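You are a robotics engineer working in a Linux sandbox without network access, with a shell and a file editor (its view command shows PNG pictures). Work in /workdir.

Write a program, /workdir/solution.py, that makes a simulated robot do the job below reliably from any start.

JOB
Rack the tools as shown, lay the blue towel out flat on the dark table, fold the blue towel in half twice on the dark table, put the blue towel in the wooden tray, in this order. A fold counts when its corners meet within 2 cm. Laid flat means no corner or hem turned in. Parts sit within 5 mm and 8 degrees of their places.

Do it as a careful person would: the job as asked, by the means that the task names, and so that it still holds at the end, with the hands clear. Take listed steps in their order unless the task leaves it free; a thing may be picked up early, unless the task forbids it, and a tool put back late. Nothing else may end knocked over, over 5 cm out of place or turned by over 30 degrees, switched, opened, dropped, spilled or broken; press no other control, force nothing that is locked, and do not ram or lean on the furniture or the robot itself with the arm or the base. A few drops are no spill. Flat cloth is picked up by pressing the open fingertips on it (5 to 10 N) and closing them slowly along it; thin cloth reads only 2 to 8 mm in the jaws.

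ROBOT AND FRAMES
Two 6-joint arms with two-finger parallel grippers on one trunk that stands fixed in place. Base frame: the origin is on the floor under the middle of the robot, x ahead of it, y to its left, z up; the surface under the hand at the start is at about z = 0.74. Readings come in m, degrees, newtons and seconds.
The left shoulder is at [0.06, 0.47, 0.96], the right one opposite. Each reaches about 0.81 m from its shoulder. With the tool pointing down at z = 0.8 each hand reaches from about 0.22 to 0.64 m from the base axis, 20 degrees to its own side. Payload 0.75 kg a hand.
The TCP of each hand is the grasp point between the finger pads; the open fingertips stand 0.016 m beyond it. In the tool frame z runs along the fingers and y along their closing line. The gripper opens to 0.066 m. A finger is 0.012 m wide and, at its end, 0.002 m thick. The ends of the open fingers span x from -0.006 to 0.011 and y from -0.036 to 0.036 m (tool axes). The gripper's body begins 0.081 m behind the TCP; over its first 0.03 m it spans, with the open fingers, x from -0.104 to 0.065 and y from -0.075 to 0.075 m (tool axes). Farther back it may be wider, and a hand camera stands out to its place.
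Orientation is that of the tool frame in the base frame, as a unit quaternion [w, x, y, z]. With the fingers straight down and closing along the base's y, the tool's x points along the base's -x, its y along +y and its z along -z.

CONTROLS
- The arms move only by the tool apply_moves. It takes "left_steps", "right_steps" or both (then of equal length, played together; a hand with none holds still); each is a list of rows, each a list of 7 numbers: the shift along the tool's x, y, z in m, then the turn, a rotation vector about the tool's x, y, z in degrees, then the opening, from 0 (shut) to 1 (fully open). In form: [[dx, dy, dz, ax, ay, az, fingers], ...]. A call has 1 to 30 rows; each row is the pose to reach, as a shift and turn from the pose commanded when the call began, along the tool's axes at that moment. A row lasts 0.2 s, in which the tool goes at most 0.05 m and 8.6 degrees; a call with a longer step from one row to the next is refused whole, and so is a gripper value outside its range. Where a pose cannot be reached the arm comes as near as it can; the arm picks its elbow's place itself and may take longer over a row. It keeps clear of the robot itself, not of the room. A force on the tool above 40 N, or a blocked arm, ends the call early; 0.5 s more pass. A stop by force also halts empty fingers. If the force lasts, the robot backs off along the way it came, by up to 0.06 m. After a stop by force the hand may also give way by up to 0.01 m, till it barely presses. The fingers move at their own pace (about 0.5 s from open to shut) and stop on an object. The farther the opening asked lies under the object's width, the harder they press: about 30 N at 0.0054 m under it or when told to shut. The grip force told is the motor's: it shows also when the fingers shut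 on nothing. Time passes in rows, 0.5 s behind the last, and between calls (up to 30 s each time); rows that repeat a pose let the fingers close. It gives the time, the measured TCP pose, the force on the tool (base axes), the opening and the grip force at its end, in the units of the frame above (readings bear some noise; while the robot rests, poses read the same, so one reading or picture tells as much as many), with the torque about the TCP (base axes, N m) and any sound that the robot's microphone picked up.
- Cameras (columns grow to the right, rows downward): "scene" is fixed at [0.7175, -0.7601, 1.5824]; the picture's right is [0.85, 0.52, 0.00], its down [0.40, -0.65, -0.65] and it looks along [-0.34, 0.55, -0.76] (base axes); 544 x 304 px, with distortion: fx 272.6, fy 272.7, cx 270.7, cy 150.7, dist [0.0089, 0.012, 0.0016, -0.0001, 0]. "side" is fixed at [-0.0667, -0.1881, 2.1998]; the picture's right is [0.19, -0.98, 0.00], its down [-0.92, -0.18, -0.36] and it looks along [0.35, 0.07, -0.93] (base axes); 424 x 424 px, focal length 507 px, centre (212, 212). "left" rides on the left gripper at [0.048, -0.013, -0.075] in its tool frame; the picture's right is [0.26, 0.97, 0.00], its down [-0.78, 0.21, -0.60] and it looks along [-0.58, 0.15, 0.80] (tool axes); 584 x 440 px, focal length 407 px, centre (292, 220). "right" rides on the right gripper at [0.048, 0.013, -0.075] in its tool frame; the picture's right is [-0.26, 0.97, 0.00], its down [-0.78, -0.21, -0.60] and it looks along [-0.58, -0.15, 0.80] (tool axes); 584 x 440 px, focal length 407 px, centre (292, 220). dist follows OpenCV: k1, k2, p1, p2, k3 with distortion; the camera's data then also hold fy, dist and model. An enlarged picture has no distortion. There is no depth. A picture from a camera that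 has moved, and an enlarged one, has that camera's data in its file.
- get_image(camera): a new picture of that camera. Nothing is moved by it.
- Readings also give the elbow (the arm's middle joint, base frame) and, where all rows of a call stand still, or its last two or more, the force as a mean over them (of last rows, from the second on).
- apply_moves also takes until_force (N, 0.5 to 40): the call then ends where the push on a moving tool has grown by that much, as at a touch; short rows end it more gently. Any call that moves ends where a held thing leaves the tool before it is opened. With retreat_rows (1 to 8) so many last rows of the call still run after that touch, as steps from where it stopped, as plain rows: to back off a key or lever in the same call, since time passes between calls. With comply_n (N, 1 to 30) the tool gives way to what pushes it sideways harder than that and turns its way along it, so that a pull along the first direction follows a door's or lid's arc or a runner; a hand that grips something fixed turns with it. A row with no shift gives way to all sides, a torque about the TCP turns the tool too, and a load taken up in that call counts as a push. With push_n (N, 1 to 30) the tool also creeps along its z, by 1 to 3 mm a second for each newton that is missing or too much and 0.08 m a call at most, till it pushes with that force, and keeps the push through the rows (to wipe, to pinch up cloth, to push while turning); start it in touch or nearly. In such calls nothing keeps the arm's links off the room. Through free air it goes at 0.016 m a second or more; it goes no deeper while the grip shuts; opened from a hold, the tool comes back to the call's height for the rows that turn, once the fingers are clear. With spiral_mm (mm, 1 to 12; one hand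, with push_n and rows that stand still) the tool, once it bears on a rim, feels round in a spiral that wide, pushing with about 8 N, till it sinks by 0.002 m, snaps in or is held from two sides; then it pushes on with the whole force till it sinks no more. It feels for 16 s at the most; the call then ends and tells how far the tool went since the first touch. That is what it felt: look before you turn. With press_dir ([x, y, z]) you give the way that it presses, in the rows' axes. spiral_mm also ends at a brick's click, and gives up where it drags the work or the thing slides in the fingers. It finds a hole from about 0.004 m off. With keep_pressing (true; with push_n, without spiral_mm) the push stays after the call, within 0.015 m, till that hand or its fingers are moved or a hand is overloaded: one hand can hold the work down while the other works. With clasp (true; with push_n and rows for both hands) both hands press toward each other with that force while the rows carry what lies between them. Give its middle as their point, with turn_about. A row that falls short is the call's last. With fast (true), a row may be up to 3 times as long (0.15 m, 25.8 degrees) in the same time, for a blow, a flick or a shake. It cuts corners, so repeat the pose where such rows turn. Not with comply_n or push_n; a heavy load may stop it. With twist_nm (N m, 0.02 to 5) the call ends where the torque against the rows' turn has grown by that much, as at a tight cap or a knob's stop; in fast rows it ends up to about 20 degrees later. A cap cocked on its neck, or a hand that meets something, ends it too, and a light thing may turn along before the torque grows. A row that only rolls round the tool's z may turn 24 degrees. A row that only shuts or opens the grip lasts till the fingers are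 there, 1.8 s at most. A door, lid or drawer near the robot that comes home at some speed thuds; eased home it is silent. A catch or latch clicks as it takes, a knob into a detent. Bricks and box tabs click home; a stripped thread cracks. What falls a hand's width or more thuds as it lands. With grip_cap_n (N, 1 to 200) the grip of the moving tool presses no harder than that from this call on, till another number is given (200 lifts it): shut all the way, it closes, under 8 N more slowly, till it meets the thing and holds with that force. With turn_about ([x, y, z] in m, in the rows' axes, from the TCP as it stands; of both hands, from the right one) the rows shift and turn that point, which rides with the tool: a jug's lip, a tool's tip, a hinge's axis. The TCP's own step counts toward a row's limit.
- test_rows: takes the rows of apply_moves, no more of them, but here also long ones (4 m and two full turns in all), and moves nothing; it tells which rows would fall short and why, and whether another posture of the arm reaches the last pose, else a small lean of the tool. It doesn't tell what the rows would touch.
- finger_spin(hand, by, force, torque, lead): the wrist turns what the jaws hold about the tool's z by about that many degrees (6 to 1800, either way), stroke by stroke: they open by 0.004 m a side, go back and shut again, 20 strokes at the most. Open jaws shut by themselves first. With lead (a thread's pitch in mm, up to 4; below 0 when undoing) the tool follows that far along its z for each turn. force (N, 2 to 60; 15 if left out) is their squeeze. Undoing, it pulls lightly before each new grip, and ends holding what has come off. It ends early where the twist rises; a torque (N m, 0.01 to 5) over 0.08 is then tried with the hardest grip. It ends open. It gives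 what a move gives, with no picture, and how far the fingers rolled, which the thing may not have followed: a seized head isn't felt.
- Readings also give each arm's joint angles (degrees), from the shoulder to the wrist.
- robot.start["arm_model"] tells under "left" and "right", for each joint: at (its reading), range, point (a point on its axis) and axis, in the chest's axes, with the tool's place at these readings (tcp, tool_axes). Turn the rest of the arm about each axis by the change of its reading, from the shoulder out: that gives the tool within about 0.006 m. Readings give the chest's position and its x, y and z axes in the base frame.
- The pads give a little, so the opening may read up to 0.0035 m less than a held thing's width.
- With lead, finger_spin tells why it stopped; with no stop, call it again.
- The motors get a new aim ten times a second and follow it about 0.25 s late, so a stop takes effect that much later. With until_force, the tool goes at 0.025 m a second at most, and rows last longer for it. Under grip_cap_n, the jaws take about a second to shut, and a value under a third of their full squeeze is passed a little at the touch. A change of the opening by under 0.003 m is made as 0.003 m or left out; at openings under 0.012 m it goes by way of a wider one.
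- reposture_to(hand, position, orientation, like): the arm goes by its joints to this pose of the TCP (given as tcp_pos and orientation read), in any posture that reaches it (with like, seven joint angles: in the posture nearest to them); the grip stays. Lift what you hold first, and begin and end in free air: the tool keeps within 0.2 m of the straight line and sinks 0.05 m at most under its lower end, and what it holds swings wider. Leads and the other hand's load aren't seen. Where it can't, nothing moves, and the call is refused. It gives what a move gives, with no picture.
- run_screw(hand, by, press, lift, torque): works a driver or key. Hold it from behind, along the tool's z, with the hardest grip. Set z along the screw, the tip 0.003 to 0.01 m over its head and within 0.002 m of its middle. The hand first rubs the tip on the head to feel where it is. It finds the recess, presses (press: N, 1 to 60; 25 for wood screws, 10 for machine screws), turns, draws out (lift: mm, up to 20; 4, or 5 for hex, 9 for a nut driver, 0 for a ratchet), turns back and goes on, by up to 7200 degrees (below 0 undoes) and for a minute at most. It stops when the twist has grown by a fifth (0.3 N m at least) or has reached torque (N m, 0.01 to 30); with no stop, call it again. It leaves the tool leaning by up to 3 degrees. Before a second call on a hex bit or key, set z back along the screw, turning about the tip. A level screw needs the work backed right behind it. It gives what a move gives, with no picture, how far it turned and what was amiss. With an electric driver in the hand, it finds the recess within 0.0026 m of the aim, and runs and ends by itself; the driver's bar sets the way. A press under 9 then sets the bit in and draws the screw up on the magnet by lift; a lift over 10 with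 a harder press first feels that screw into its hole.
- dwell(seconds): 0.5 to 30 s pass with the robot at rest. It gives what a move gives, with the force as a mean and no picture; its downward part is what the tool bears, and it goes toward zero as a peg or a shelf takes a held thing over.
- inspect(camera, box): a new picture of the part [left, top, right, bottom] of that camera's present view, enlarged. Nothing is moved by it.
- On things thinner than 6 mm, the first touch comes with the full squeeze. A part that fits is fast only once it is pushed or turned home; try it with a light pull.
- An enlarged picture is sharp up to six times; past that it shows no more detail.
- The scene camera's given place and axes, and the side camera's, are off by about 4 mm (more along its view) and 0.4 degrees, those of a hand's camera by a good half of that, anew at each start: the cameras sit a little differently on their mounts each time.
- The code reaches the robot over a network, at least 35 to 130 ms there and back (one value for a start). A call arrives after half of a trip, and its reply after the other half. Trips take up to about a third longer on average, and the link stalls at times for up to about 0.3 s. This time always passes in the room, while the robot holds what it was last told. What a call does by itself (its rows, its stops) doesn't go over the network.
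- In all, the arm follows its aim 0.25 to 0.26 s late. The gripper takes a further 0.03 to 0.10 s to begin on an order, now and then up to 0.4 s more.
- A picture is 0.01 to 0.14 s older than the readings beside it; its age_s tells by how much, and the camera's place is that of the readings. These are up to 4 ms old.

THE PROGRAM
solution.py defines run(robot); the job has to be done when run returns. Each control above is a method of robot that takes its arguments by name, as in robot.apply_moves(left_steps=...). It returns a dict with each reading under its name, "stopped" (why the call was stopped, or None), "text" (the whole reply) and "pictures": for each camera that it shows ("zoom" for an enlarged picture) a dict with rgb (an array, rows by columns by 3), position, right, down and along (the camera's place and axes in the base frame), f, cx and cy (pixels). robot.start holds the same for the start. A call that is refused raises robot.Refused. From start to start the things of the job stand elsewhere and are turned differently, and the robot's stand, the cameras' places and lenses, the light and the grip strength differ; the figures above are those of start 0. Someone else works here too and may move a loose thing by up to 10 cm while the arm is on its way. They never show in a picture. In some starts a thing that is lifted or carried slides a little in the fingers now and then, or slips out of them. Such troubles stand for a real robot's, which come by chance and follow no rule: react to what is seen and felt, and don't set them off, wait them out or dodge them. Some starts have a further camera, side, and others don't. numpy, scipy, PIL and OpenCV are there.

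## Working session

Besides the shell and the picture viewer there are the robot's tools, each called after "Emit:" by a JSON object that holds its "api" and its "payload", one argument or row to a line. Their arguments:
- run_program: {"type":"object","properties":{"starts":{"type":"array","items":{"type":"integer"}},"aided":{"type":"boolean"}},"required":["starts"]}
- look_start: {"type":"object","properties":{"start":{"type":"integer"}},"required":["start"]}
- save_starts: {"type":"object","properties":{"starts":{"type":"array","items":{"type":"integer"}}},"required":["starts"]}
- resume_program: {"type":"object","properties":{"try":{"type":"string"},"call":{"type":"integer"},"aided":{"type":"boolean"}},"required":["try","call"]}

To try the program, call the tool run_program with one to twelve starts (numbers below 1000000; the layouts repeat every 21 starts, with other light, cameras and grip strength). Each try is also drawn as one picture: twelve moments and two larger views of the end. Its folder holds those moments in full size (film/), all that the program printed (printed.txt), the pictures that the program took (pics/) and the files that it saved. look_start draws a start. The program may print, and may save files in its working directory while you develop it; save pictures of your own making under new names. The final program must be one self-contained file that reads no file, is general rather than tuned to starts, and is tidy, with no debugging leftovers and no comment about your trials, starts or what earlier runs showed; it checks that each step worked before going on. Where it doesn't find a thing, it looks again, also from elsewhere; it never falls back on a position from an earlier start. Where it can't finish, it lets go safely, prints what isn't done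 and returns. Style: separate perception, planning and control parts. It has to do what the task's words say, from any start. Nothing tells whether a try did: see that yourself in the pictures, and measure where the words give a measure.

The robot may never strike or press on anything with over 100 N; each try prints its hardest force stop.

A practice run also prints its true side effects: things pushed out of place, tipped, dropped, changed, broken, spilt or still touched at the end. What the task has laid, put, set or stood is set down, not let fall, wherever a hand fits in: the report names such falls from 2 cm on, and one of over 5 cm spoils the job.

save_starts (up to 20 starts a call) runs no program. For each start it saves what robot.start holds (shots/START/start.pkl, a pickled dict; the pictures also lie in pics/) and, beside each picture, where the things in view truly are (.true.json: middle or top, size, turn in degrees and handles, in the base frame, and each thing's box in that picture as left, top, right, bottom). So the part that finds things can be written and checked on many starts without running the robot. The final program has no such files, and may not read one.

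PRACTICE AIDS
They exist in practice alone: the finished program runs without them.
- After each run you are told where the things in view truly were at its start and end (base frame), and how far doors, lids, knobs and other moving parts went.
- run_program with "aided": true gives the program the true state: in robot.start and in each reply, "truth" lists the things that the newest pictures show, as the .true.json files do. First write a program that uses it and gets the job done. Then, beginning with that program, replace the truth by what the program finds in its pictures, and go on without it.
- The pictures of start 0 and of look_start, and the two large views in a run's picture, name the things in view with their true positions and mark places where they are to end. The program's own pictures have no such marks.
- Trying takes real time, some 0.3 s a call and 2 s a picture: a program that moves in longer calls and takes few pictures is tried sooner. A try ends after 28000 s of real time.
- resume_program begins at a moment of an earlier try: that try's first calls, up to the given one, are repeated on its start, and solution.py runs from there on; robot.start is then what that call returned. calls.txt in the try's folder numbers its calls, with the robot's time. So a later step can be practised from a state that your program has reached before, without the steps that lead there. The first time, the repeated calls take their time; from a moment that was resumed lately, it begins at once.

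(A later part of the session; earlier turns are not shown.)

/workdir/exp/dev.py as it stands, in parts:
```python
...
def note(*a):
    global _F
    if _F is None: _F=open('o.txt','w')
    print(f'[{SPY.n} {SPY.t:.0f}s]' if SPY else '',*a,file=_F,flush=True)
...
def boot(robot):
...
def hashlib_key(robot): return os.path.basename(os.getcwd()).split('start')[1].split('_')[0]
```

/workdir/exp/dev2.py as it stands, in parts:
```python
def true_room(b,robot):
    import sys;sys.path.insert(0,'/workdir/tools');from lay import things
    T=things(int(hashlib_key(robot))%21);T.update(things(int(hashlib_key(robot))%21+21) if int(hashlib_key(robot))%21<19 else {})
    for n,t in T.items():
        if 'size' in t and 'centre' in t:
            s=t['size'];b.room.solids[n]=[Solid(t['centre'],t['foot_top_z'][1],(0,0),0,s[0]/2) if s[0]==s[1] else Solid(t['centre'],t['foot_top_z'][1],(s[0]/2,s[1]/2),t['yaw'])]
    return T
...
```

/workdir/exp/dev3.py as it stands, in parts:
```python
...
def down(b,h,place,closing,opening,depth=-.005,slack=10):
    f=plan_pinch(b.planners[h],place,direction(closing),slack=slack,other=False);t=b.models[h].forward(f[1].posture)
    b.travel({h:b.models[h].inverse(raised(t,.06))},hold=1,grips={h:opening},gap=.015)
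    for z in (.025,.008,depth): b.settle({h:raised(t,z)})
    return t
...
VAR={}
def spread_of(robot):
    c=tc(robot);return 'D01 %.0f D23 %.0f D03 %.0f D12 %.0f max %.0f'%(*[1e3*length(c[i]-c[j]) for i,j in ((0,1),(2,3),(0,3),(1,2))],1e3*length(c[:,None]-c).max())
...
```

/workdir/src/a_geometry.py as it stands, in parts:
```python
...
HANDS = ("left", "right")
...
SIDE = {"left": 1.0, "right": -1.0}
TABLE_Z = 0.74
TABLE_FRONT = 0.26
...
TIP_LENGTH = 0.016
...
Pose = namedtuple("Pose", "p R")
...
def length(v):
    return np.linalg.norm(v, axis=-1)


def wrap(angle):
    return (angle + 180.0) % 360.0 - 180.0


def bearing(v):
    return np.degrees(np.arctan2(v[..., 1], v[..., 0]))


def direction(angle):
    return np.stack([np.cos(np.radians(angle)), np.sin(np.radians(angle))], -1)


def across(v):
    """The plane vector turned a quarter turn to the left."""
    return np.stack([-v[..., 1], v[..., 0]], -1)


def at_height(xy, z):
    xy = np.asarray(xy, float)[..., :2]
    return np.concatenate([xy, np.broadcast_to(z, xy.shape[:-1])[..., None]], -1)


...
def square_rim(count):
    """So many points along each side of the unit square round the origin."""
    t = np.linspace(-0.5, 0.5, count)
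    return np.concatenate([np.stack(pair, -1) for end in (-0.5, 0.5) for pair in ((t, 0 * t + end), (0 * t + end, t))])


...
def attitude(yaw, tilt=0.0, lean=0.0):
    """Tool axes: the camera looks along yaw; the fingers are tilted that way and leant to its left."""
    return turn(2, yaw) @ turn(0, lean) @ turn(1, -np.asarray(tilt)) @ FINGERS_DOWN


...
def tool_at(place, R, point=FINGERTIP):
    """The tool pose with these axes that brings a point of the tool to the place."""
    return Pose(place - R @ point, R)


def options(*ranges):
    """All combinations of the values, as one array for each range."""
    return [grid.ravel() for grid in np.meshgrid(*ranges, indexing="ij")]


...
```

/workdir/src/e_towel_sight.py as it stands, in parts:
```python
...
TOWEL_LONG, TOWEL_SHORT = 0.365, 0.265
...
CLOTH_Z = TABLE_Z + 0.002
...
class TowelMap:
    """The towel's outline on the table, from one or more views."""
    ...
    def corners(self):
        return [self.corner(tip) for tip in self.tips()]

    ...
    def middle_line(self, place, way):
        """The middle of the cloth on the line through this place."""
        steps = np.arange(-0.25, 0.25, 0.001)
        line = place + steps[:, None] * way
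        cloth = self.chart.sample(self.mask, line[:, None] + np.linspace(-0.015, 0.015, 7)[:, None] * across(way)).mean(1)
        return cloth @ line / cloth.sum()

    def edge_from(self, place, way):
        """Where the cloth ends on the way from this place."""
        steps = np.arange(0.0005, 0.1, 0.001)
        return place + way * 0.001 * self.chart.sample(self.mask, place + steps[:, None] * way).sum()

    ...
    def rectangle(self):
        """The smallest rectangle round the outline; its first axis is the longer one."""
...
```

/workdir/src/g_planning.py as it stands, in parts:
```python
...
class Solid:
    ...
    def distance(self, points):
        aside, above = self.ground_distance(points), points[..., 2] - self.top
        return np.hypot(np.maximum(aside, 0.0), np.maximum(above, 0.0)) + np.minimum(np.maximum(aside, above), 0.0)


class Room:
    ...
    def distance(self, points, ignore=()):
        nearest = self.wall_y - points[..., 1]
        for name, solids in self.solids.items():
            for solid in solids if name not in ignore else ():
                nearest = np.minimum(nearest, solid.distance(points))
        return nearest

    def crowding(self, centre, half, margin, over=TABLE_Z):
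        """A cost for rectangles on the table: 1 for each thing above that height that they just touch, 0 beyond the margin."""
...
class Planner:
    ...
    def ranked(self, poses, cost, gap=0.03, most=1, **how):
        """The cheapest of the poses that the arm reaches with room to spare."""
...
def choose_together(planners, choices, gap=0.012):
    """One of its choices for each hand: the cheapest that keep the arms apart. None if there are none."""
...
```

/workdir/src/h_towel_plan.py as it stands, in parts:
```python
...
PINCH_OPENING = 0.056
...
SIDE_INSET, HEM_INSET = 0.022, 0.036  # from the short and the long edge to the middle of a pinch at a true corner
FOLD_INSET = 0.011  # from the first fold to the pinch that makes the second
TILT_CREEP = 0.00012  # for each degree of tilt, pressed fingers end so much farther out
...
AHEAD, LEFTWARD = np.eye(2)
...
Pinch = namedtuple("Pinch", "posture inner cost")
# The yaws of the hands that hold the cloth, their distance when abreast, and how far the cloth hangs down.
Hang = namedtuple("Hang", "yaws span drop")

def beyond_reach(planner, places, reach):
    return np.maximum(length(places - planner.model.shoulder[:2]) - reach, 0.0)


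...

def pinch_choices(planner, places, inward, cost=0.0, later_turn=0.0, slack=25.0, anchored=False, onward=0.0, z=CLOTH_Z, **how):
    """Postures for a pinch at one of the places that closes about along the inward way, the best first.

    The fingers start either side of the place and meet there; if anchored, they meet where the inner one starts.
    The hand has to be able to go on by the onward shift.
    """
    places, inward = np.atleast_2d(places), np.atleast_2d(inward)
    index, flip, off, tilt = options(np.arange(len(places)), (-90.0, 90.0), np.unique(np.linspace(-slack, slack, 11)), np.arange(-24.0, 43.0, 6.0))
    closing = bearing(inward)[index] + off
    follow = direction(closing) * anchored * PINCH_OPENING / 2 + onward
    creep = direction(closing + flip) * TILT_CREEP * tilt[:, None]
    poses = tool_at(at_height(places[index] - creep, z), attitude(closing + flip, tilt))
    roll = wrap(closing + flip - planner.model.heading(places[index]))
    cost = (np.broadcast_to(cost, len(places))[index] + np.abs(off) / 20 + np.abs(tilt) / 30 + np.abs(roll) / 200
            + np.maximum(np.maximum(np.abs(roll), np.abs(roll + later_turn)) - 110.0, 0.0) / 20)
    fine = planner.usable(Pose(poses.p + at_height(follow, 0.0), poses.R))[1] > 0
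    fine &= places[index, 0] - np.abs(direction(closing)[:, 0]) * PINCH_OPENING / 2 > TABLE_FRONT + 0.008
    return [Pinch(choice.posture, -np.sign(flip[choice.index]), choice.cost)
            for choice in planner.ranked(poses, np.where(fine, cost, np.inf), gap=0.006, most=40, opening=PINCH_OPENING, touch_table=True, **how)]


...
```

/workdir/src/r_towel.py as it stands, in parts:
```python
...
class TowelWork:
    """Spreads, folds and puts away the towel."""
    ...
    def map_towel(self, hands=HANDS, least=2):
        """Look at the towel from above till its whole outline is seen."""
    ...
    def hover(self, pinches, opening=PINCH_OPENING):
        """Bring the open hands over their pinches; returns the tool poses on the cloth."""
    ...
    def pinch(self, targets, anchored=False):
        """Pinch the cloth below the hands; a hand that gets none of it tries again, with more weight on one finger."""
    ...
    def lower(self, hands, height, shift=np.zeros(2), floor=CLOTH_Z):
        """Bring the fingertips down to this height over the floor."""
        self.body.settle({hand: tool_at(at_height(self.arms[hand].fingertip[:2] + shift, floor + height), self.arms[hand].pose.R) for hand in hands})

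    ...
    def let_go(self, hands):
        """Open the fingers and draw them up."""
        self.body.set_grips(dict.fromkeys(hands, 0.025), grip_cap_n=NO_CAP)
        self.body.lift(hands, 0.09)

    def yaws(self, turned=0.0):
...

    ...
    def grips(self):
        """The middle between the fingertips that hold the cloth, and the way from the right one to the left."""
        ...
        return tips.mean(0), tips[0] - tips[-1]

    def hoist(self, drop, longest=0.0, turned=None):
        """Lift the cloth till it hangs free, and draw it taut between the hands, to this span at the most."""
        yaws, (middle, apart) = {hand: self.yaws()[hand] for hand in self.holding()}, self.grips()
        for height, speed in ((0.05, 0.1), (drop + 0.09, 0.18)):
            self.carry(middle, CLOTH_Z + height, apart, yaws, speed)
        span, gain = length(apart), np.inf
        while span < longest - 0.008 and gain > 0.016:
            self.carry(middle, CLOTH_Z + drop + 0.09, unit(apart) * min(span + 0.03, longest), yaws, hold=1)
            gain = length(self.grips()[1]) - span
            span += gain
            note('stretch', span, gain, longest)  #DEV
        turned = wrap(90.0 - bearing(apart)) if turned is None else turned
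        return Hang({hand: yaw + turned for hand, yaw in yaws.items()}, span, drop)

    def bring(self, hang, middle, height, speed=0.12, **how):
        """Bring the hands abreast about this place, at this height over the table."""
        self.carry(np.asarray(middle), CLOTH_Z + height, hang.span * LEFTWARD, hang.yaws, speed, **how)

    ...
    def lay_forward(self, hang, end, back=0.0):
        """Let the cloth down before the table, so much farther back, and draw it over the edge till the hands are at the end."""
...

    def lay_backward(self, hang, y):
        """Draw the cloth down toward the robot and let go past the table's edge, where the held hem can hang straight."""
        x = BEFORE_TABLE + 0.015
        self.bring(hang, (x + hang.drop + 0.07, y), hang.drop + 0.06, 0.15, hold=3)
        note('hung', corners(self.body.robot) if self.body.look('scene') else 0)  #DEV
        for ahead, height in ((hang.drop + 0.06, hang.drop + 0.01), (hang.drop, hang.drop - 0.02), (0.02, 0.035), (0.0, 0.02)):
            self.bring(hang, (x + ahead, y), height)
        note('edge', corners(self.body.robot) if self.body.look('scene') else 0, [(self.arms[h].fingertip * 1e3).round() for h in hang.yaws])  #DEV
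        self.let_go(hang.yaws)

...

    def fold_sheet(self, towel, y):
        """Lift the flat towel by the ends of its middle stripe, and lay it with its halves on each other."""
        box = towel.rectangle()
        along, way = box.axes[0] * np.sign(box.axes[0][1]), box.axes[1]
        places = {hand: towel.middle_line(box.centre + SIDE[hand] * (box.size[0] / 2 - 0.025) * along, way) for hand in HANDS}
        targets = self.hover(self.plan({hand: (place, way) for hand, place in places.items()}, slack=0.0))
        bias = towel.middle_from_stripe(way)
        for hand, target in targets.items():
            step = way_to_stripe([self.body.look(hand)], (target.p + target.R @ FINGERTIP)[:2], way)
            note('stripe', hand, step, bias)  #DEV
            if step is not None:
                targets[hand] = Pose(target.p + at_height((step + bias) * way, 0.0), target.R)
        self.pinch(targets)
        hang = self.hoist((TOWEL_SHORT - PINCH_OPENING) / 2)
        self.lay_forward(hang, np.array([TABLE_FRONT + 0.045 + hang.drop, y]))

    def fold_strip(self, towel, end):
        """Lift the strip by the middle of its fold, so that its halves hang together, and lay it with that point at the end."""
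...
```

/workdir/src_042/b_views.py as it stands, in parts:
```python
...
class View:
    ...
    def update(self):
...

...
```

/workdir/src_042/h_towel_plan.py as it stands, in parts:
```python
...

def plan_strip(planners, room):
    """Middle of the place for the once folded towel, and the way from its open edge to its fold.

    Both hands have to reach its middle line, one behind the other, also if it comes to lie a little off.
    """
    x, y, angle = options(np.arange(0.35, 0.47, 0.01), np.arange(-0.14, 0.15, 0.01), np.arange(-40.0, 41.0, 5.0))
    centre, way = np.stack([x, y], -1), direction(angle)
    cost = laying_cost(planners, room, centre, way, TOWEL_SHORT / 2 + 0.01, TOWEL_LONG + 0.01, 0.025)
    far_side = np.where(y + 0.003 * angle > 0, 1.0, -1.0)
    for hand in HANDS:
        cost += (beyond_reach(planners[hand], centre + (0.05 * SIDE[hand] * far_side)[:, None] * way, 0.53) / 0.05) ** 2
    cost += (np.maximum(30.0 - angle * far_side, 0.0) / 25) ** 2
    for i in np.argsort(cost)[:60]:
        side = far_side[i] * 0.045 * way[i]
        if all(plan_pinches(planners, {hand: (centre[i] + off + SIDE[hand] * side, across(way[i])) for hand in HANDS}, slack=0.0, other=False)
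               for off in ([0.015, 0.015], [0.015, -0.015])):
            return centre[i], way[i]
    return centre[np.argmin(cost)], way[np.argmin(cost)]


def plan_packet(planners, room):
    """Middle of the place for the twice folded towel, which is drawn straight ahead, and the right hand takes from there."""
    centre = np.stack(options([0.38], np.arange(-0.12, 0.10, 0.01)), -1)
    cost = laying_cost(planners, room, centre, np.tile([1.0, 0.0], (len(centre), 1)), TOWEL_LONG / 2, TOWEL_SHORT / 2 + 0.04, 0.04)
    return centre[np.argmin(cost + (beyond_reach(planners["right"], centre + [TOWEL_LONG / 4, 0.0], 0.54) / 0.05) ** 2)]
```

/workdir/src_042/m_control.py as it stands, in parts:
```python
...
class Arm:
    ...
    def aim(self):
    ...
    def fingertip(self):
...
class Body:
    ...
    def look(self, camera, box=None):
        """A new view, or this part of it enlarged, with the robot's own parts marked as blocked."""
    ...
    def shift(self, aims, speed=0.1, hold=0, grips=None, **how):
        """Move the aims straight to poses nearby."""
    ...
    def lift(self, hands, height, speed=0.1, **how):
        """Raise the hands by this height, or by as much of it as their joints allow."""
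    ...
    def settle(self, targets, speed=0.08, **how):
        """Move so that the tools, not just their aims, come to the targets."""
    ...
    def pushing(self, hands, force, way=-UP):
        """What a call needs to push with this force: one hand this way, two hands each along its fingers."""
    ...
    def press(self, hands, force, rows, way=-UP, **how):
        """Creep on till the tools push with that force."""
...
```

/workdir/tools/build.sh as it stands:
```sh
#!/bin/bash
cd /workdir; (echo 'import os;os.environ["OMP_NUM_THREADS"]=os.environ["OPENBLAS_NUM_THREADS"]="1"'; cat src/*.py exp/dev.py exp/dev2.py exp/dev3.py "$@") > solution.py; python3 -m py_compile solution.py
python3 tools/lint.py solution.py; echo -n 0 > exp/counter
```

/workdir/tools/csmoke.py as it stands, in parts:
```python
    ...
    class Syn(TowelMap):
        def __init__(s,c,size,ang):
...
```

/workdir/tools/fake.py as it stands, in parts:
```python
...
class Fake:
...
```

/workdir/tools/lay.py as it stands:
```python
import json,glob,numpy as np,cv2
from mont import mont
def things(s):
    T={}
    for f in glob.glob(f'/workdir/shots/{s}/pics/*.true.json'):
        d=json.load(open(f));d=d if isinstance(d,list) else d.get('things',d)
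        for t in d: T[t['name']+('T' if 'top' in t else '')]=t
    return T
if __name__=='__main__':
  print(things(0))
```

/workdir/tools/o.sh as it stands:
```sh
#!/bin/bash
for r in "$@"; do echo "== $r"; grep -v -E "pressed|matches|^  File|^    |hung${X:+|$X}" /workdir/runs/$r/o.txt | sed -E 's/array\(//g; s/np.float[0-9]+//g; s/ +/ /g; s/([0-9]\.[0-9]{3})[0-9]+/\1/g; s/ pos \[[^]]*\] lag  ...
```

View /workdir/runs/045_start68/film.png

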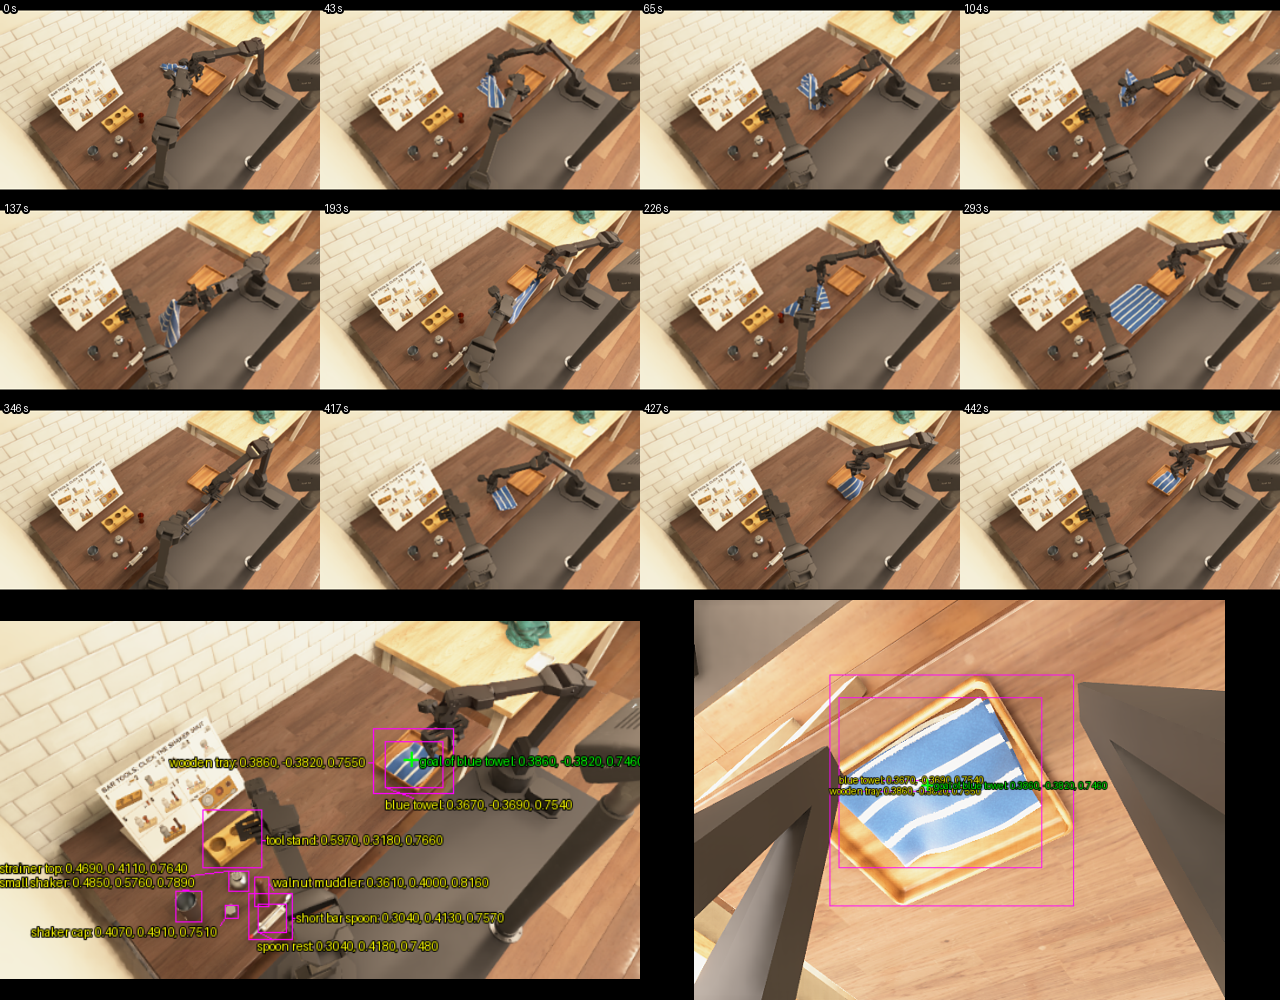

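```bash
cd /workdir && rm -rf model && cp -r src src_045 && python3 - <<'E'
import re
p='src/h_towel_plan.py';s=open(p).read()
s=s.replace('''# The yaws of the hands that hold the cloth, their distance when abreast, and how far the cloth hangs down.
Hang = namedtuple("Hang", "yaws span drop")''','''# The yaws of the hands that hold the cloth, the way from the right one to the left, and how far the cloth hangs down.
Hang = namedtuple("Hang", "yaws apart drop")''')
s=s.replace('''def pinch_choices(''','''def plan_strip(planners, room):
    """Where the middle of the first fold is to lie, and the way in which it is drawn there.

    The strip has to lie so far turned that both hands can take it side by side for the second fold.
    """
    x, y, angle = options(np.arange(0.40, 0.56, 0.01), np.arange(-0.20, 0.20, 0.01), np.append(np.arange(40.0, 91.0, 5.0), np.arange(-140.0, -89.0, 5.0)))
    fold, way = np.stack([x, y], -1), direction(angle)
    leftward, near = way * np.sign(way[:, 1:]), across(way) * np.sign(way[:, 1:])
    start, middle = fold - (TOWEL_SHORT / 2 + DRAW) * way, fold - TOWEL_SHORT / 4 * way
    rim = ((start + fold) / 2)[:, None] + np.einsum("ij,kjl->kil", square_rim(9) * [TOWEL_SHORT / 2 + DRAW, TOWEL_LONG], np.stack([way, near], 1))
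    cost = (np.maximum(0.04 - room.distance(at_height(rim, TABLE_Z), ["base plate"]).min(-1), 0.0) / 0.02) ** 2
    cost += (np.maximum(TABLE_FRONT + 0.015 - middle[:, 0] + np.abs(way) @ [TOWEL_SHORT / 4, TOWEL_LONG / 2], 0.0) / 0.01) ** 2
    for hand in HANDS:
        for place in (start, fold):
            hold = place + SIDE[hand] * (TOWEL_LONG / 2 - 0.025) * near
            cost += (beyond_reach(planners[hand], hold, 0.60) / 0.08) ** 2 + 2.0 * room.crowding(hold, 0.0, 0.12, over=0.85)
        wrist = middle + SIDE[hand] * 0.19 * leftward
        cost += (beyond_reach(planners[hand], wrist, 0.54) / 0.04) ** 2 + 2.0 * room.crowding(wrist, 0.0, 0.10, over=0.85)
    best = np.argmin(cost)
    note('strip cost', cost[best])  #DEV
    return fold[best], way[best]


def ridge_choices(planner, place, inward):
    """Postures for a pinch along an edge, with the hand tilted outward and the lower corners of its fingers at the place."""
    tilt = np.arange(22.0, 41.0, 3.0)
    poses = tool_at(at_height(place - TILT_CREEP * np.outer(tilt, inward), CLOTH_Z), attitude(bearing(inward), tilt), FINGER_CORNER)
    return [Pinch(choice.posture, 1.0, choice.cost)
            for choice in planner.ranked(poses, tilt / 30, gap=0.006, most=10, opening=PINCH_OPENING, touch_table=True, other=False)]


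def pinch_choices(''')
s=s.replace('''FOLD_INSET =''','''DRAW = 0.03  # so far laid cloth is drawn on, to pull it straight
FINGER_CORNER = np.array([0.008, 0.0, TIP_LENGTH])
FOLD_INSET =''')
open(p,'w').write(s)
p='src/r_towel.py';s=open(p).read()
s=s.replace('''        return Hang({hand: yaw + turned for hand, yaw in yaws.items()}, span, drop)''','''        return Hang({hand: yaw + turned for hand, yaw in yaws.items()}, span * direction(bearing(apart) + turned), drop)''')
s=s.replace('''hang.span * LEFTWARD, hang.yaws''','''hang.apart, hang.yaws''')
s=s.replace('''"""Bring the hands abreast about this place''','''"""Bring the hands either side of this place''')
s=s.replace('''    def lay_backward(''','''    def lay_along(self, hang, end, way):
        """Let the cloth down on the table while the hands go this way to the end."""
        run = hang.drop + PINCH_OPENING / 2 + DRAW
        self.bring(hang, end - run * way, hang.drop + 0.05, 0.15, hold=3)
        note('hung', corners(self.body.robot) if self.body.look('scene') else 0)  #DEV
        self.bring(hang, end - (run - 0.01) * way, hang.drop + 0.015, 0.08)
        self.bring(hang, end - 0.05 * way, 0.03, 0.10)
        self.bring(hang, end - 0.02 * way, 0.02, 0.10, upright=True)
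        self.lower(hang.yaws, 0.007, 0.02 * way)
        note('down', corners(self.body.robot) if self.body.look('scene') else 0, [(self.arms[h].fingertip[:2] * 1e3).round() for h in hang.yaws])  #DEV
        self.let_go(hang.yaws)

    def lay_backward(''')
s=s.replace("def fold_sheet(self, towel, y):","def fold_sheet(self, towel, end, onward):")
s=s.replace('''        hang = self.hoist((TOWEL_SHORT - PINCH_OPENING) / 2)
        self.lay_forward(hang, np.array([TABLE_FRONT + 0.045 + hang.drop, y]))
''','''        turned = wrap(bearing(across(onward) * np.sign(onward[1])) - bearing(self.grips()[1]))
        self.lay_along(self.hoist((TOWEL_SHORT - PINCH_OPENING) / 2, turned=turned), end - PINCH_OPENING / 2 * onward, onward)

    def fold_strip2(self, towel, closed, end):
        """Lift the strip by both ends of its middle line, at its open side by the lower layer, and lay its halves on each other."""
        box = towel.rectangle()
        way, leftward = box.axes[0], box.axes[1] * np.sign(box.axes[1][1])
        opener = "right" if closed @ leftward > 0 else "left"
        inward = {hand: -SIDE[hand] * leftward for hand in HANDS}
        inside = {hand: towel.middle_line(box.centre - (box.size[1] / 2 - 0.03) * inward[hand], way) for hand in HANDS}
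        edges = {hand: towel.edge_from(inside[hand], -inward[hand]) for hand in HANDS}
        targets = self.hover(choose_together(self.planners, {hand: ridge_choices(self.planners[hand], edges[hand] + VAR['inset'] * inward[hand], inward[hand]) for hand in HANDS}))
        for hand, target in targets.items():
            step = TowelMap([self.body.look(hand)], CLOTH_Z + 0.001).edge_from(inside[hand], -inward[hand]) - edges[hand]
            note('edge', hand, edges[hand], step, 'tilt', np.degrees(np.arccos(-target.R[2, 2])))  #DEV
            targets[hand] = Pose(target.p + at_height(step * (length(step) < 0.012), 0.0), target.R)
        self.push_back(opener, targets[opener], inward[opener])
        self.pinch(targets)
        note('gathered', corners(self.body.robot), spread_of(self.body.robot))  #DEV
        self.lay_forward(self.hoist((TOWEL_LONG - PINCH_OPENING) / 2), end)

    def push_back(self, hand, target, inward):
        """Slide the upper layer's edge inward, so that the lower layer lies bare at the target."""
        arm = self.arms[hand]
        for height in (0.028, 0.01, 0.001):
            self.body.settle({hand: Pose(target.p + at_height(0.004 * inward, height), target.R)})
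        self.body.press([hand], 4.0, 3)
        self.body.look(hand)  #DEV
        self.body.shift({hand: Pose(arm.aim.p + at_height(VAR['back'] * inward, 0.0), arm.aim.R)}, 0.04, 1, **self.body.pushing([hand], 4.0))
        self.body.look(hand)  #DEV
        self.body.lift([hand], 0.03)
        self.body.look(hand)  #DEV
        note('pushed', corners(self.body.robot), spread_of(self.body.robot))  #DEV
''')
open(p,'w').write(s)
E
cat > exp/f4.py <<'E'
TMAX=1e9
def main(robot):
    b,_=boot(robot);T=true_room(b,robot);W=TowelWork(b,np.array([.42,.08]))
    if int(hashlib_key(robot))%21==14: b.room.solids.pop('shaker cap')
    VAR.update(inset=.007,back=.024)
    e,w=plan_strip(b.planners,b.room);note(e,w)
    m=W.map_towel();W.fold_sheet(m,e,w);W.place=e-.066*w;m=W.map_towel();note('FOLD1',spread_of(robot))
    W.fold_strip2(m,w,np.array([.45,.03]));W.place=np.array([.39,.03]);m=W.map_towel();note('FOLD2',spread_of(robot))
E
cat tools/csmoke.py; cat tools/lib.py | head -50; sed -n 1,60p runs/042_start56/calls.txt | head -5; grep -n "FLAT\|MAP" runs/042_start56/o.txt | cut -c1-200
```

```text
import sys,os,time,traceback
from fake import Fake
from lay import things
import numpy as np
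src=open('/workdir/solution.py').read()
for n in map(int,sys.argv[1:]) if len(sys.argv)>1 else range(21):
    d=f'/tmp/smoke_start{n}';os.makedirs(d,exist_ok=True);os.chdir(d)
    g={'__name__':'sol'};exec(compile(src,'solution.py','exec'),g);globals().update({k:v for k,v in g.items() if k not in ('__name__','sys','os','src','n')})
    g['VAR'].update(along=.025);g['corners']=g['spread_of']=lambda r:'';g['way_to_stripe']=lambda *a:None
    class Syn(TowelMap):
        def __init__(s,c,size,ang):
            s.chart=chart=Chart((0.20,-0.90),(1.0,0.55),0.0015);P=chart.places();s.ax=turn(2,ang)[:2,:2].T;L=(P-c)@s.ax.T;s.views=[]
            s.mask=(np.abs(L)<np.array(size)/2).all(-1)&(P[...,0]>.258);s.seen=np.ones(chart.shape,bool);s.whiteness=((L[...,1]%.044)<.01)*1.*s.mask
            s.area=s.mask.sum()*chart.step**2;s.found=True;s.outline=chart.place(max(cv2.findContours(s.mask.astype(np.uint8),cv2.RETR_EXTERNAL,cv2.CHAIN_APPROX_NONE)[0],key=len)[:,0,::-1]);s.centre=P[s.mask].mean(0)
        def stripes_near(s,p): return s.ax[0]
    F=Fake(n);b=Body(F);T=things(n%21);T.update(things(n%21+21) if n%21<19 else {});X=Things(b);b.room.wall_y=T['dark tableT']['top'][1]+.74
    for k in ('stand','tray','leaflet'):
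        t=T.get(NAMES[k])
        if t and 'yaw' in t: X.put(k,Pose(at_height(t['centre'],TABLE_Z),turn(2,t['yaw'])))
    for k in PARTS: X.put(k,seat_of(k,X.poses))
    if 'spoon rest' in T: t=T['spoon rest'];b.room.solids['spoon rest']=[Solid(t['centre'],TABLE_Z+REST_TOP,(.05,.016),t['yaw'])]
    W=TowelWork(b,None);c=plan_spot(b.planners,b.room);pk=plan_packet(b.planners,b.room);out=[n,c.round(3),'crowd %.2f'%b.room.crowding(c[None],np.array([.1325,.1825]),.02)[0],pk.round(2)];S=(.365,.265)
    def far():
        m=Syn(c,S,90);H=[h for h in m.hems_from_corners() if h.ends[0].place[0]>c[0]];m.hems_from_corners=lambda:H;m.hems_on_outline=lambda:[];return W.lay_by_hem(m,c)
    def wing(sg):
        m=Syn(c,S,90);a=np.array([.31,c[1]-sg*.07]);e=np.array([.52,c[1]+sg*.2]);w=unit(e-a);i=across(w)*-sg
        m.hems_from_corners=lambda:[Hem([Corner(a,unit(w+i),w,.5),Corner(e,unit(-w*.5-sg*LEFTWARD),-w,2.)],length(e-a))];m.hems_on_outline=lambda:[];return W.lay_by_hem(m,c)
    def dbl():
        tip,way=plan_lane(b.planners,b.room);W.trailing_corner=lambda t,w:Corner(tip+.01*way,way,way,.5);W.lay_doubled(Syn(np.array(T['blue towel']['centre'][:2]),(.17,.14),20),c)
    def tray(sg): W.into_tray(Syn(pk-[.113,0],(.19,.14),36*sg),tray_of(T))
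    for name,f in (('dbl',dbl),('w+',lambda:wing(1)),('w-',lambda:wing(-1)),('near',lambda:W.lay_by_hem(Syn(c,S,90),c)),('far',far),('pull',lambda:W.pull_in(Syn(c-[.11,0],S,90),c)),('f1',lambda:W.fold_sheet(Syn(c,S,90),c[1])),
                   ('f2',lambda:W.fold_strip(Syn(np.array([.37,c[1]]),(.37,.14),90),pk)),('t+',lambda:tray(1)),('t-',lambda:tray(-1))):
        t=F.t
        try: W.park(*HANDS);r=f();out.append('%s %.0f%s'%(name,F.t-t,' FALSE' if r is False else ''))
        except Exception as e:
            out.append('%s %r@%s'%(name,e,[x.name for x in traceback.extract_tb(e.__traceback__)][-3:]));b.set_grips(dict.fromkeys(HANDS,.06))
            if not isinstance(e,(Slip,Trouble)): traceback.print_exc()
    print(*out,[l.split()[1] for l in open('o.txt') if l.startswith(' way')],flush=True)
import sys,glob,os
os.environ.setdefault('OMP_NUM_THREADS','1');os.environ.setdefault('OPENBLAS_NUM_THREADS','1')
sys.path.insert(0,'/workdir/tools')
from dl import *
for f in sorted(glob.glob('/workdir/src/*.py')): exec(compile(open(f).read(),f,'exec'))
def start_of(L):
    s=dict(L[0][2]);s['pictures']={c:{**p,'rgb':cv2.imdecode(p['rgb'],1)} for c,p in s['pictures'].items()};return s
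def models_of(L):
    s=start_of(L);return {h:ArmModel(h,s) for h in HANDS}
def mkview(v,models):
    h=v['cam'];V=View(v,models.get(h),v['read'][h+'_gripper_width'] if h in HANDS else 0);V.call=v['call'];V.cam=h;V.truth=v.get('truth');V.read=v['read'];return V

def allviews(run,cams=HANDS):
    L,V=load(run);M=models_of(L)
    e=[r['errors'] for _,_,r in L if 'errors' in r]
    if e:
        for h in HANDS: M[h].errors=e[-1][h]
    elif os.path.exists(f'/workdir/runs/{run}/cal.pkl'):
        for h,x in pickle.load(open(f'/workdir/runs/{run}/cal.pkl','rb')).items(): M[h].errors=x
    return L,M,{v['call']:mkview(v,M) for v in V if v['cam'] in cams and v['call']>0 and not v['zoom']}
def tr(v,name):
    for t in v.truth or []:
        if t['name']==name and 'top' not in t: return t
def up(im): return np.ascontiguousarray(im[::-1,::-1,::-1] if im.ndim==3 else im[::-1,::-1])
def truth(L,last=False):
    T={}
    for _,_,r in (L if last else L[::-1]):
        for t in r.get('truth') or []: T[t['name']+('T' if 'top' in t else '')]=t
    return T
1 3.5 s apply_moves
2 5.9 s apply_moves
3 6.9 s apply_moves
4 9.5 s apply_moves
5 11.9 s apply_moves
3:[12 26s] MAP area 0.244 misfit 0.0540 [0.2242 0.1533] [np.float64(3.2), np.float64(1.1), np.float64(2.1), np.float64(2.2), np.float64(2.1)] [ 630 -317  744] [ 729 -297  741] [ 647 -232  798] [ 505 -
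23:[119 245s] MAP area 1.044 misfit 0.0197 [0.389  0.2762] [np.float64(1.0), np.float64(0.4), np.float64(0.3), np.float64(1.5)] [319 -83 743] [ 580 -107  759] [617 258 741] [346 276 741] open 0.98
24:[119 245s] FLAT
33:[148 288s] MAP area 0.548 misfit 0.0136 [0.3807 0.1511] [np.float64(0.4), np.float64(0.3), np.float64(0.4), np.float64(1.2), np.float64(20.2)] [ 309 -110  746] [ 308 -111  741] [276 263 741] [277 2
43:[185 350s] MAP area 0.316 misfit 0.0441 [0.2265 0.18  ] [np.float64(1.5), np.float64(1.5), np.float64(0.5), np.float64(1.9), np.float64(2.9)] [293 -72 741] [247  24 741] [243  26 742] [279 -47 741]
51:[211 388s] MAP area 0.279 misfit 0.0665 [0.2066 0.1832] [np.float64(0.9), np.float64(0.9), np.float64(1.9), np.float64(2.4), np.float64(5.8)] [ 391 -323  771] [ 398 -302  747] [ 375 -217  747] [ 34
```

```bash
cd /workdir && sed -i 's/np.array(\[.42,.08\])/np.array([.41,-.03])/; s/np.array(\[.45,.03\])/np.array([.45,-.03])/; s/np.array(\[.39,.03\])/np.array([.39,-.03])/' exp/f4.py && tools/build.sh exp/f4.py && cd tools && python3 - <<'E'
s=open('csmoke.py').read()
s=s.replace("g['VAR'].update(along=.025)","g['VAR'].update(along=.025,inset=.007,back=.024)")
s=s.replace("out=[n,c.round(3)","e,w=plan_strip(b.planners,b.room);out=[n,e.round(2),round(bearing(w)),open('o.txt').read().split()[-1][:4],c.round(3)")
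s=s.replace("W.fold_sheet(Syn(c,S,90),c[1])","W.fold_sheet(Syn(c,S,90),e,w)").replace("W.fold_strip(Syn(np.array([.37,c[1]]),(.37,.14),90),pk)","W.fold_strip2(Syn(e-.068*w,(.37,.136),bearing(w)+90),w,np.array([.45,c[1]]))")
s=s.replace("        t=F.t\n","        t=F.t\n        if os.environ.get('ONLY') and name not in os.environ['ONLY'].split(): continue\n").replace("except Exception as e:","except Exception as ex:").replace("(name,e,[x.name for x in traceback.extract_tb(e.__traceback__)]","(name,ex,[x.name for x in traceback.extract_tb(ex.__traceback__)]").replace("isinstance(e,(Slip","isinstance(ex,(Slip")
s=s.replace("g['corners']=","g['TowelMap0']=g['TowelMap'];g['corners']=").replace("    F=Fake(n);","    class Blind:\n        def __init__(s,*a): pass\n        def edge_from(s,p,w): return p+.03*w\n    g['TowelMap']=Blind\n    F=Fake(n);")
open('csmoke.py','w').write(s)
E
ONLY="f1 f2" timeout 500 python3 csmoke.py 2>&1 | cut -c1-230
```

```text
UNEASY right -5.601544320424921 [  43.124    72.6015   31.1007  -28.2107   50.143  -128.6164]
UNEASY right -5.601544320424921 [  43.124    72.6015   31.1007  -28.2107   50.143  -128.6164]
UNEASY right -5.601544320424921 [  43.124    72.6015   31.1007  -28.2107   50.143  -128.6164]
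0 [ 0.47 -0.01] 85 3.34 [ 0.415 -0.09 ] crowd 0.00 [ 0.49 -0.14] f1 30 f2 42 []
UNEASY right -8.218860420313945 [  45.4349   75.2189   28.5664  -39.7519   53.7714 -111.8537]
UNEASY right -8.218860420313945 [  45.4349   75.2189   28.5664  -39.7519   53.7714 -111.8537]
UNEASY right -8.218860420313945 [  45.4349   75.2189   28.5664  -39.7519   53.7714 -111.8537]
1 [0.48 0.01] 75 3.13 [ 0.415 -0.055] crowd 1.38 [ 0.49 -0.08] f1 30 f2 42 []
UNEASY right -6.911826748880117 [  43.9978   73.9118   28.4095  -30.2486   54.1453 -123.1445]
UNEASY right -6.911826748880117 [  43.9978   73.9118   28.4095  -30.2486   54.1453 -123.1445]
UNEASY right -6.911826748880117 [  43.9978   73.9118   28.4095  -30.2486   54.1453 -123.1445]
UNEASY right -3.2463557951639785 [  43.9978   65.7393   25.9926  -27.1586   63.4428 -129.0848]
2 [0.47 0.  ] 80 3.24 [ 0.415 -0.09 ] crowd 0.00 [ 0.49 -0.14] f1 30 f2 42 []
UNEASY right -5.925220156300242 [  38.8491   72.9252   30.2989   -1.1462   40.7883 -120.5262]
UNEASY right -5.925220156300242 [  38.8491   72.9252   30.2989   -1.1462   40.7883 -120.5262]
UNEASY right -5.925220156300242 [  38.8491   72.9252   30.2989   -1.1462   40.7883 -120.5262]
3 [0.49 0.06] 70 3.77 [0.415 0.055] crowd 0.19 [0.49 0.01] f1 30 f2 42 []
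4 [0.49 0.13] 40 3.62 [0.415 0.06 ] crowd 0.00 [0.49 0.  ] f1 28 f2 42 []
UNEASY right -8.033773088774467 [  45.4907   75.0338   28.9998  -39.8859   53.6154 -111.6047]
UNEASY right -8.033773088774467 [  45.4907   75.0338   28.9998  -39.8859   53.6154 -111.6047]
UNEASY right -8.033773088774467 [  45.4907   75.0338   28.9998  -39.8859   53.6154 -111.6047]
5 [0.48 0.01] 75 3.09 [ 0.415 -0.03 ] crowd 0.00 [ 0.49 -0.09] f1 30 f2 42 []
6 [0.48 0.02] 75 3.11 [0.415 0.05 ] crowd 0.00 [ 0.49 -0.03] f1 29 f2 42 []
UNEASY right -7.171086013555893 [  43.9464   74.1711   27.8822  -30.1311   54.3517 -123.3641]
UNEASY right -7.171086013555893 [  43.9464   74.1711   27.8822  -30.1311   54.3517 -123.3641]
UNEASY right -7.171086013555893 [  43.9464   74.1711   27.8822  -30.1311   54.3517 -123.3641]
UNEASY right -3.857357474893359 [  43.9464   66.0477   25.3781  -27.0679   63.6919 -129.2918]
7 [0.47 0.  ] 80 3.25 [ 0.415 -0.055] crowd 0.00 [ 0.49 -0.1 ] f1 30 f2 42 []
UNEASY right -7.946630990784769 [  45.4907   74.9466   29.201   -39.9399   53.5279 -111.5138]
UNEASY right -7.946630990784769 [  45.4907   74.9466   29.201   -39.9399   53.5279 -111.5138]
UNEASY right -7.946630990784769 [  45.4907   74.9466   29.201   -39.9399   53.5279 -111.5138]
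8 [0.48 0.01] 75 3.08 [0.415 0.015] crowd 0.00 [ 0.49 -0.05] f1 30 f2 42 []
UNEASY right -7.295847392066435 [  43.9262   74.2958   27.6514  -30.085    54.4334 -123.4504]
UNEASY right -7.295847392066435 [  43.9262   74.2958   27.6514  -30.085    54.4334 -123.4504]
UNEASY right -7.295847392066435 [  43.9262   74.2958   27.6514  -30.085    54.4334 -123.4504]
UNEASY right -4.094623879957711 [  43.9262   66.1821   25.135   -27.0352   63.7795 -129.3669]
9 [0.47 0.  ] 80 3.27 [ 0.415 -0.115] crowd 0.00 [ 0.49 -0.14] f1 30 f2 42 []
UNEASY right -8.156822990957835 [  45.4488   75.1568   28.7268  -39.8023   53.7044 -111.7628]
UNEASY right -8.156822990957835 [  45.4488   75.1568   28.7268  -39.8023   53.7044 -111.7628]
UNEASY right -8.156822990957835 [  45.4488   75.1568   28.7268  -39.8023   53.7044 -111.7628]
10 [0.48 0.01] 75 3.07 [0.415 0.005] crowd 0.00 [ 0.49 -0.06] f1 29 f2 42 []
UNEASY right -8.57699353124032 [  43.557    75.577    25.0624  -31.3492   57.8784 -119.5542]
UNEASY right -8.57699353124032 [  43.557    75.577    25.0624  -31.3492   57.8784 -119.5542]
UNEASY right -8.57699353124032 [  43.557    75.577    25.0624  -31.3492   57.8784 -119.5542]
UNEASY right -7.2257406695804605 [  43.557    67.7614   22.0018  -28.5264   67.3132 -125.6619]
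11 [0.48 0.  ] 75 3.13 [ 0.415 -0.11 ] crowd 0.15 [ 0.49 -0.14] f1 30 f2 42 []
UNEASY right -8.00647150473317 [  45.4838   75.0065   29.053   -39.896    53.5912 -111.5906]
UNEASY right -8.00647150473317 [  45.4838   75.0065   29.053   -39.896    53.5912 -111.5906]
UNEASY right -8.00647150473317 [  45.4838   75.0065   29.053   -39.896    53.5912 -111.5906]
12 [0.48 0.01] 75 3.09 [ 0.415 -0.015] crowd 0.00 [ 0.49 -0.14] f1 30 f2 42 []
UNEASY right -6.7050128704460406 [  43.3113   73.705    28.8823  -31.9294   56.0937 -118.5801]
UNEASY right -6.7050128704460406 [  43.3113   73.705    28.8823  -31.9294   56.0937 -118.5801]
UNEASY right -6.7050128704460406 [  43.3113   73.705    28.8823  -31.9294   56.0937 -118.5801]
13 [ 0.47 -0.03] 85 3.73 [ 0.415 -0.105] crowd 0.58 [ 0.49 -0.14] f1 30 f2 42 []
14 [0.49 0.14] 45 4.18 [0.415 0.1  ] crowd 0.00 [0.49 0.03] f1 28 f2 42 []
UNEASY right -8.227050599262839 [  45.4621   75.2271   28.5831  -39.7719   53.7691 -111.8088]
UNEASY right -8.227050599262839 [  45.4621   75.2271   28.5831  -39.7719   53.7691 -111.8088]
UNEASY right -8.227050599262839 [  45.4621   75.2271   28.5831  -39.7719   53.7691 -111.8088]
15 [0.48 0.01] 75 3.07 [0.415 0.005] crowd 0.00 [ 0.49 -0.04] f1 30 f2 42 []
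UNEASY right -8.074650285145893 [  45.5042   75.0747   28.9067  -39.8654   53.6638 -111.6339]
UNEASY right -8.074650285145893 [  45.5042   75.0747   28.9067  -39.8654   53.6638 -111.6339]
UNEASY right -8.074650285145893 [  45.5042   75.0747   28.9067  -39.8654   53.6638 -111.6339]
16 [0.48 0.01] 75 3.08 [ 0.415 -0.095] crowd 0.00 [ 0.49 -0.14] f1 30 f2 42 []
UNEASY right -8.002019565665236 [  45.4978   75.002    29.0405  -39.8923   53.6129 -111.5911]
UNEASY right -8.002019565665236 [  45.4978   75.002    29.0405  -39.8923   53.6129 -111.5911]
UNEASY right -8.002019565665236 [  45.4978   75.002    29.0405  -39.8923   53.6129 -111.5911]
17 [0.48 0.01] 75 3.08 [ 0.415 -0.005] crowd 0.00 [ 0.49 -0.07] f1 30 f2 42 []
UNEASY right -8.282078722931047 [  45.4348   75.2821   28.4412  -39.7228   53.819  -111.903 ]
UNEASY right -8.282078722931047 [  45.4348   75.2821   28.4412  -39.7228   53.819  -111.903 ]
UNEASY right -8.282078722931047 [  45.4348   75.2821   28.4412  -39.7228   53.819  -111.903 ]
18 [0.48 0.01] 75 3.13 [ 0.415 -0.01 ] crowd 0.00 [ 0.49 -0.08] f1 30 f2 42 []
UNEASY right -8.04869554320804 [  45.4972   75.0487   28.9517  -39.8722   53.6449 -111.6252]
UNEASY right -8.04869554320804 [  45.4972   75.0487   28.9517  -39.8722   53.6449 -111.6252]
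UNEASY right -8.04869554320804 [  45.4972   75.0487   28.9517  -39.8722   53.6449 -111.6252]
19 [0.48 0.01] 75 3.10 [ 0.415 -0.075] crowd 0.00 [ 0.49 -0.14] f1 30 f2 42 []
UNEASY right -7.981454079945465 [  45.5042   74.9815   29.0733  -39.9      53.6075 -111.5754]
UNEASY right -7.981454079945465 [  45.5042   74.9815   29.0733  -39.9      53.6075 -111.5754]
UNEASY right -7.981454079945465 [  45.5042   74.9815   29.0733  -39.9      53.6075 -111.5754]
20 [0.48 0.01] 75 3.08 [0.415 0.01 ] crowd 0.00 [ 0.49 -0.08] f1 30 f2 42 []
```

Emit:
{"api": "resume_program", "payload": {
  "try": "045_start5",
  "call": 106,
  "aided": true
}}

```text
start 5: the program ran to its end; ended at 249 s after 40 calls; force stops 0; side effects: none; picture: runs/046_start5/film.png
truly, at the start (base frame, m): tool stand middle [0.597, 0.318, 0.766], turned -91.0 degrees; small shaker middle [0.485, 0.576, 0.789], turned 4.0 degrees; copper jigger middle [0.478, 0.213, 0.776], turned 84.0 degrees; walnut muddler middle [0.361, 0.4, 0.816], turned -65.0 degrees; short bar spoon middle [0.304, 0.413, 0.757], turned -87.0 degrees; strainer top middle [0.469, 0.411, 0.764], turned 60.0 degrees; shaker cap middle [0.407, 0.491, 0.751], turned 174.0 degrees; blue towel middle [0.644, -0.284, 0.76], its own corners [[0.679, -0.314, 0.741], [0.74, -0.245, 0.741], [0.662, -0.233, 0.786], [0.547, -0.405, 0.742]], 23% lying open; dark table top [0.63, 0.0, 0.74], turned -90.0 degrees; wooden tray top [0.386, -0.382, 0.746], turned -87.0 degrees; spoon rest middle [0.304, 0.418, 0.748], turned -87.0 degrees
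truly, at the end (base frame, m): tool stand middle [0.597, 0.318, 0.766], turned -91.0 degrees; small shaker middle [0.485, 0.576, 0.789], turned 4.0 degrees; copper jigger middle [0.478, 0.213, 0.776], turned 84.0 degrees; walnut muddler middle [0.361, 0.4, 0.816], turned -65.0 degrees; short bar spoon middle [0.304, 0.413, 0.757], turned -87.0 degrees; strainer top middle [0.469, 0.411, 0.764], turned 60.0 degrees; shaker cap middle [0.407, 0.491, 0.751], turned 174.0 degrees; blue towel middle [0.456, -0.07, 0.744], its own corners [[0.259, -0.086, 0.743], [0.266, -0.085, 0.741], [0.632, -0.159, 0.741], [0.609, -0.181, 0.741]], 50% lying open; dark table top [0.63, 0.0, 0.74], turned -90.0 degrees; wooden tray top [0.386, -0.382, 0.746], turned -87.0 degrees; spoon rest middle [0.304, 0.418, 0.748], turned -87.0 degrees
nners, {hand: ridge_choices(self.planners[hand], edges[hand] + VAR['inset'] * inward[hand], inward[hand]) for hand in HANDS}))
  File "solution.py", line 2201, in hover
    raise Slip
<run_path>.Slip

wall 132 cpu 2
```

```bash
cd /workdir; W=190 X='variant|spot' tools/o.sh 046_start5; grep hung runs/046_start5/o.txt
```

```text
== 046_start5
[0 190s] strip cost 3.090
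[0 190s] [.48 .01] [.258 .965]
[7 198s] MAP area 1.068 misfit .010 [.377 .278] [.3 .4 .7 .7] [264 148] [535 155] [543 -215] [274 -214] open 1.0
[10 203s] stripe L -.004 .003
[11 203s] stripe R -.002 .003
~ L 2.3/32 R 2.6/17 [26 225s] ! {'R hand out of reach approached as far as the arm can': 'row 2 row 2: joint 2 at its end 1 is at the shoulder; short by .007 m and .0 degrees'}
[27 225s] down [258 -82 743] [265 -81] [633 -160] [612 -180] open .47 [[313. 28.] [624. -69.]]
[40 249s] MAP area .530 misfit .035 [.401 .140] [1.9 1.9 .3 .4 2.1 2.0] [259 -86 743] [266 -85] [632 -159] [609 -181] open .5
[40 249s] FOLD1 D01 7 D23 32 D03 363 D12 373 max 380
[40 249s] no pinch plan
[40 249s] Traceback most recent call last:
<run_path>.Slip

[22 218s] hung [ 243 -140  772] [ 253 -125  773] [ 611 -215  770] [ 602 -218  772] open 0.13
```

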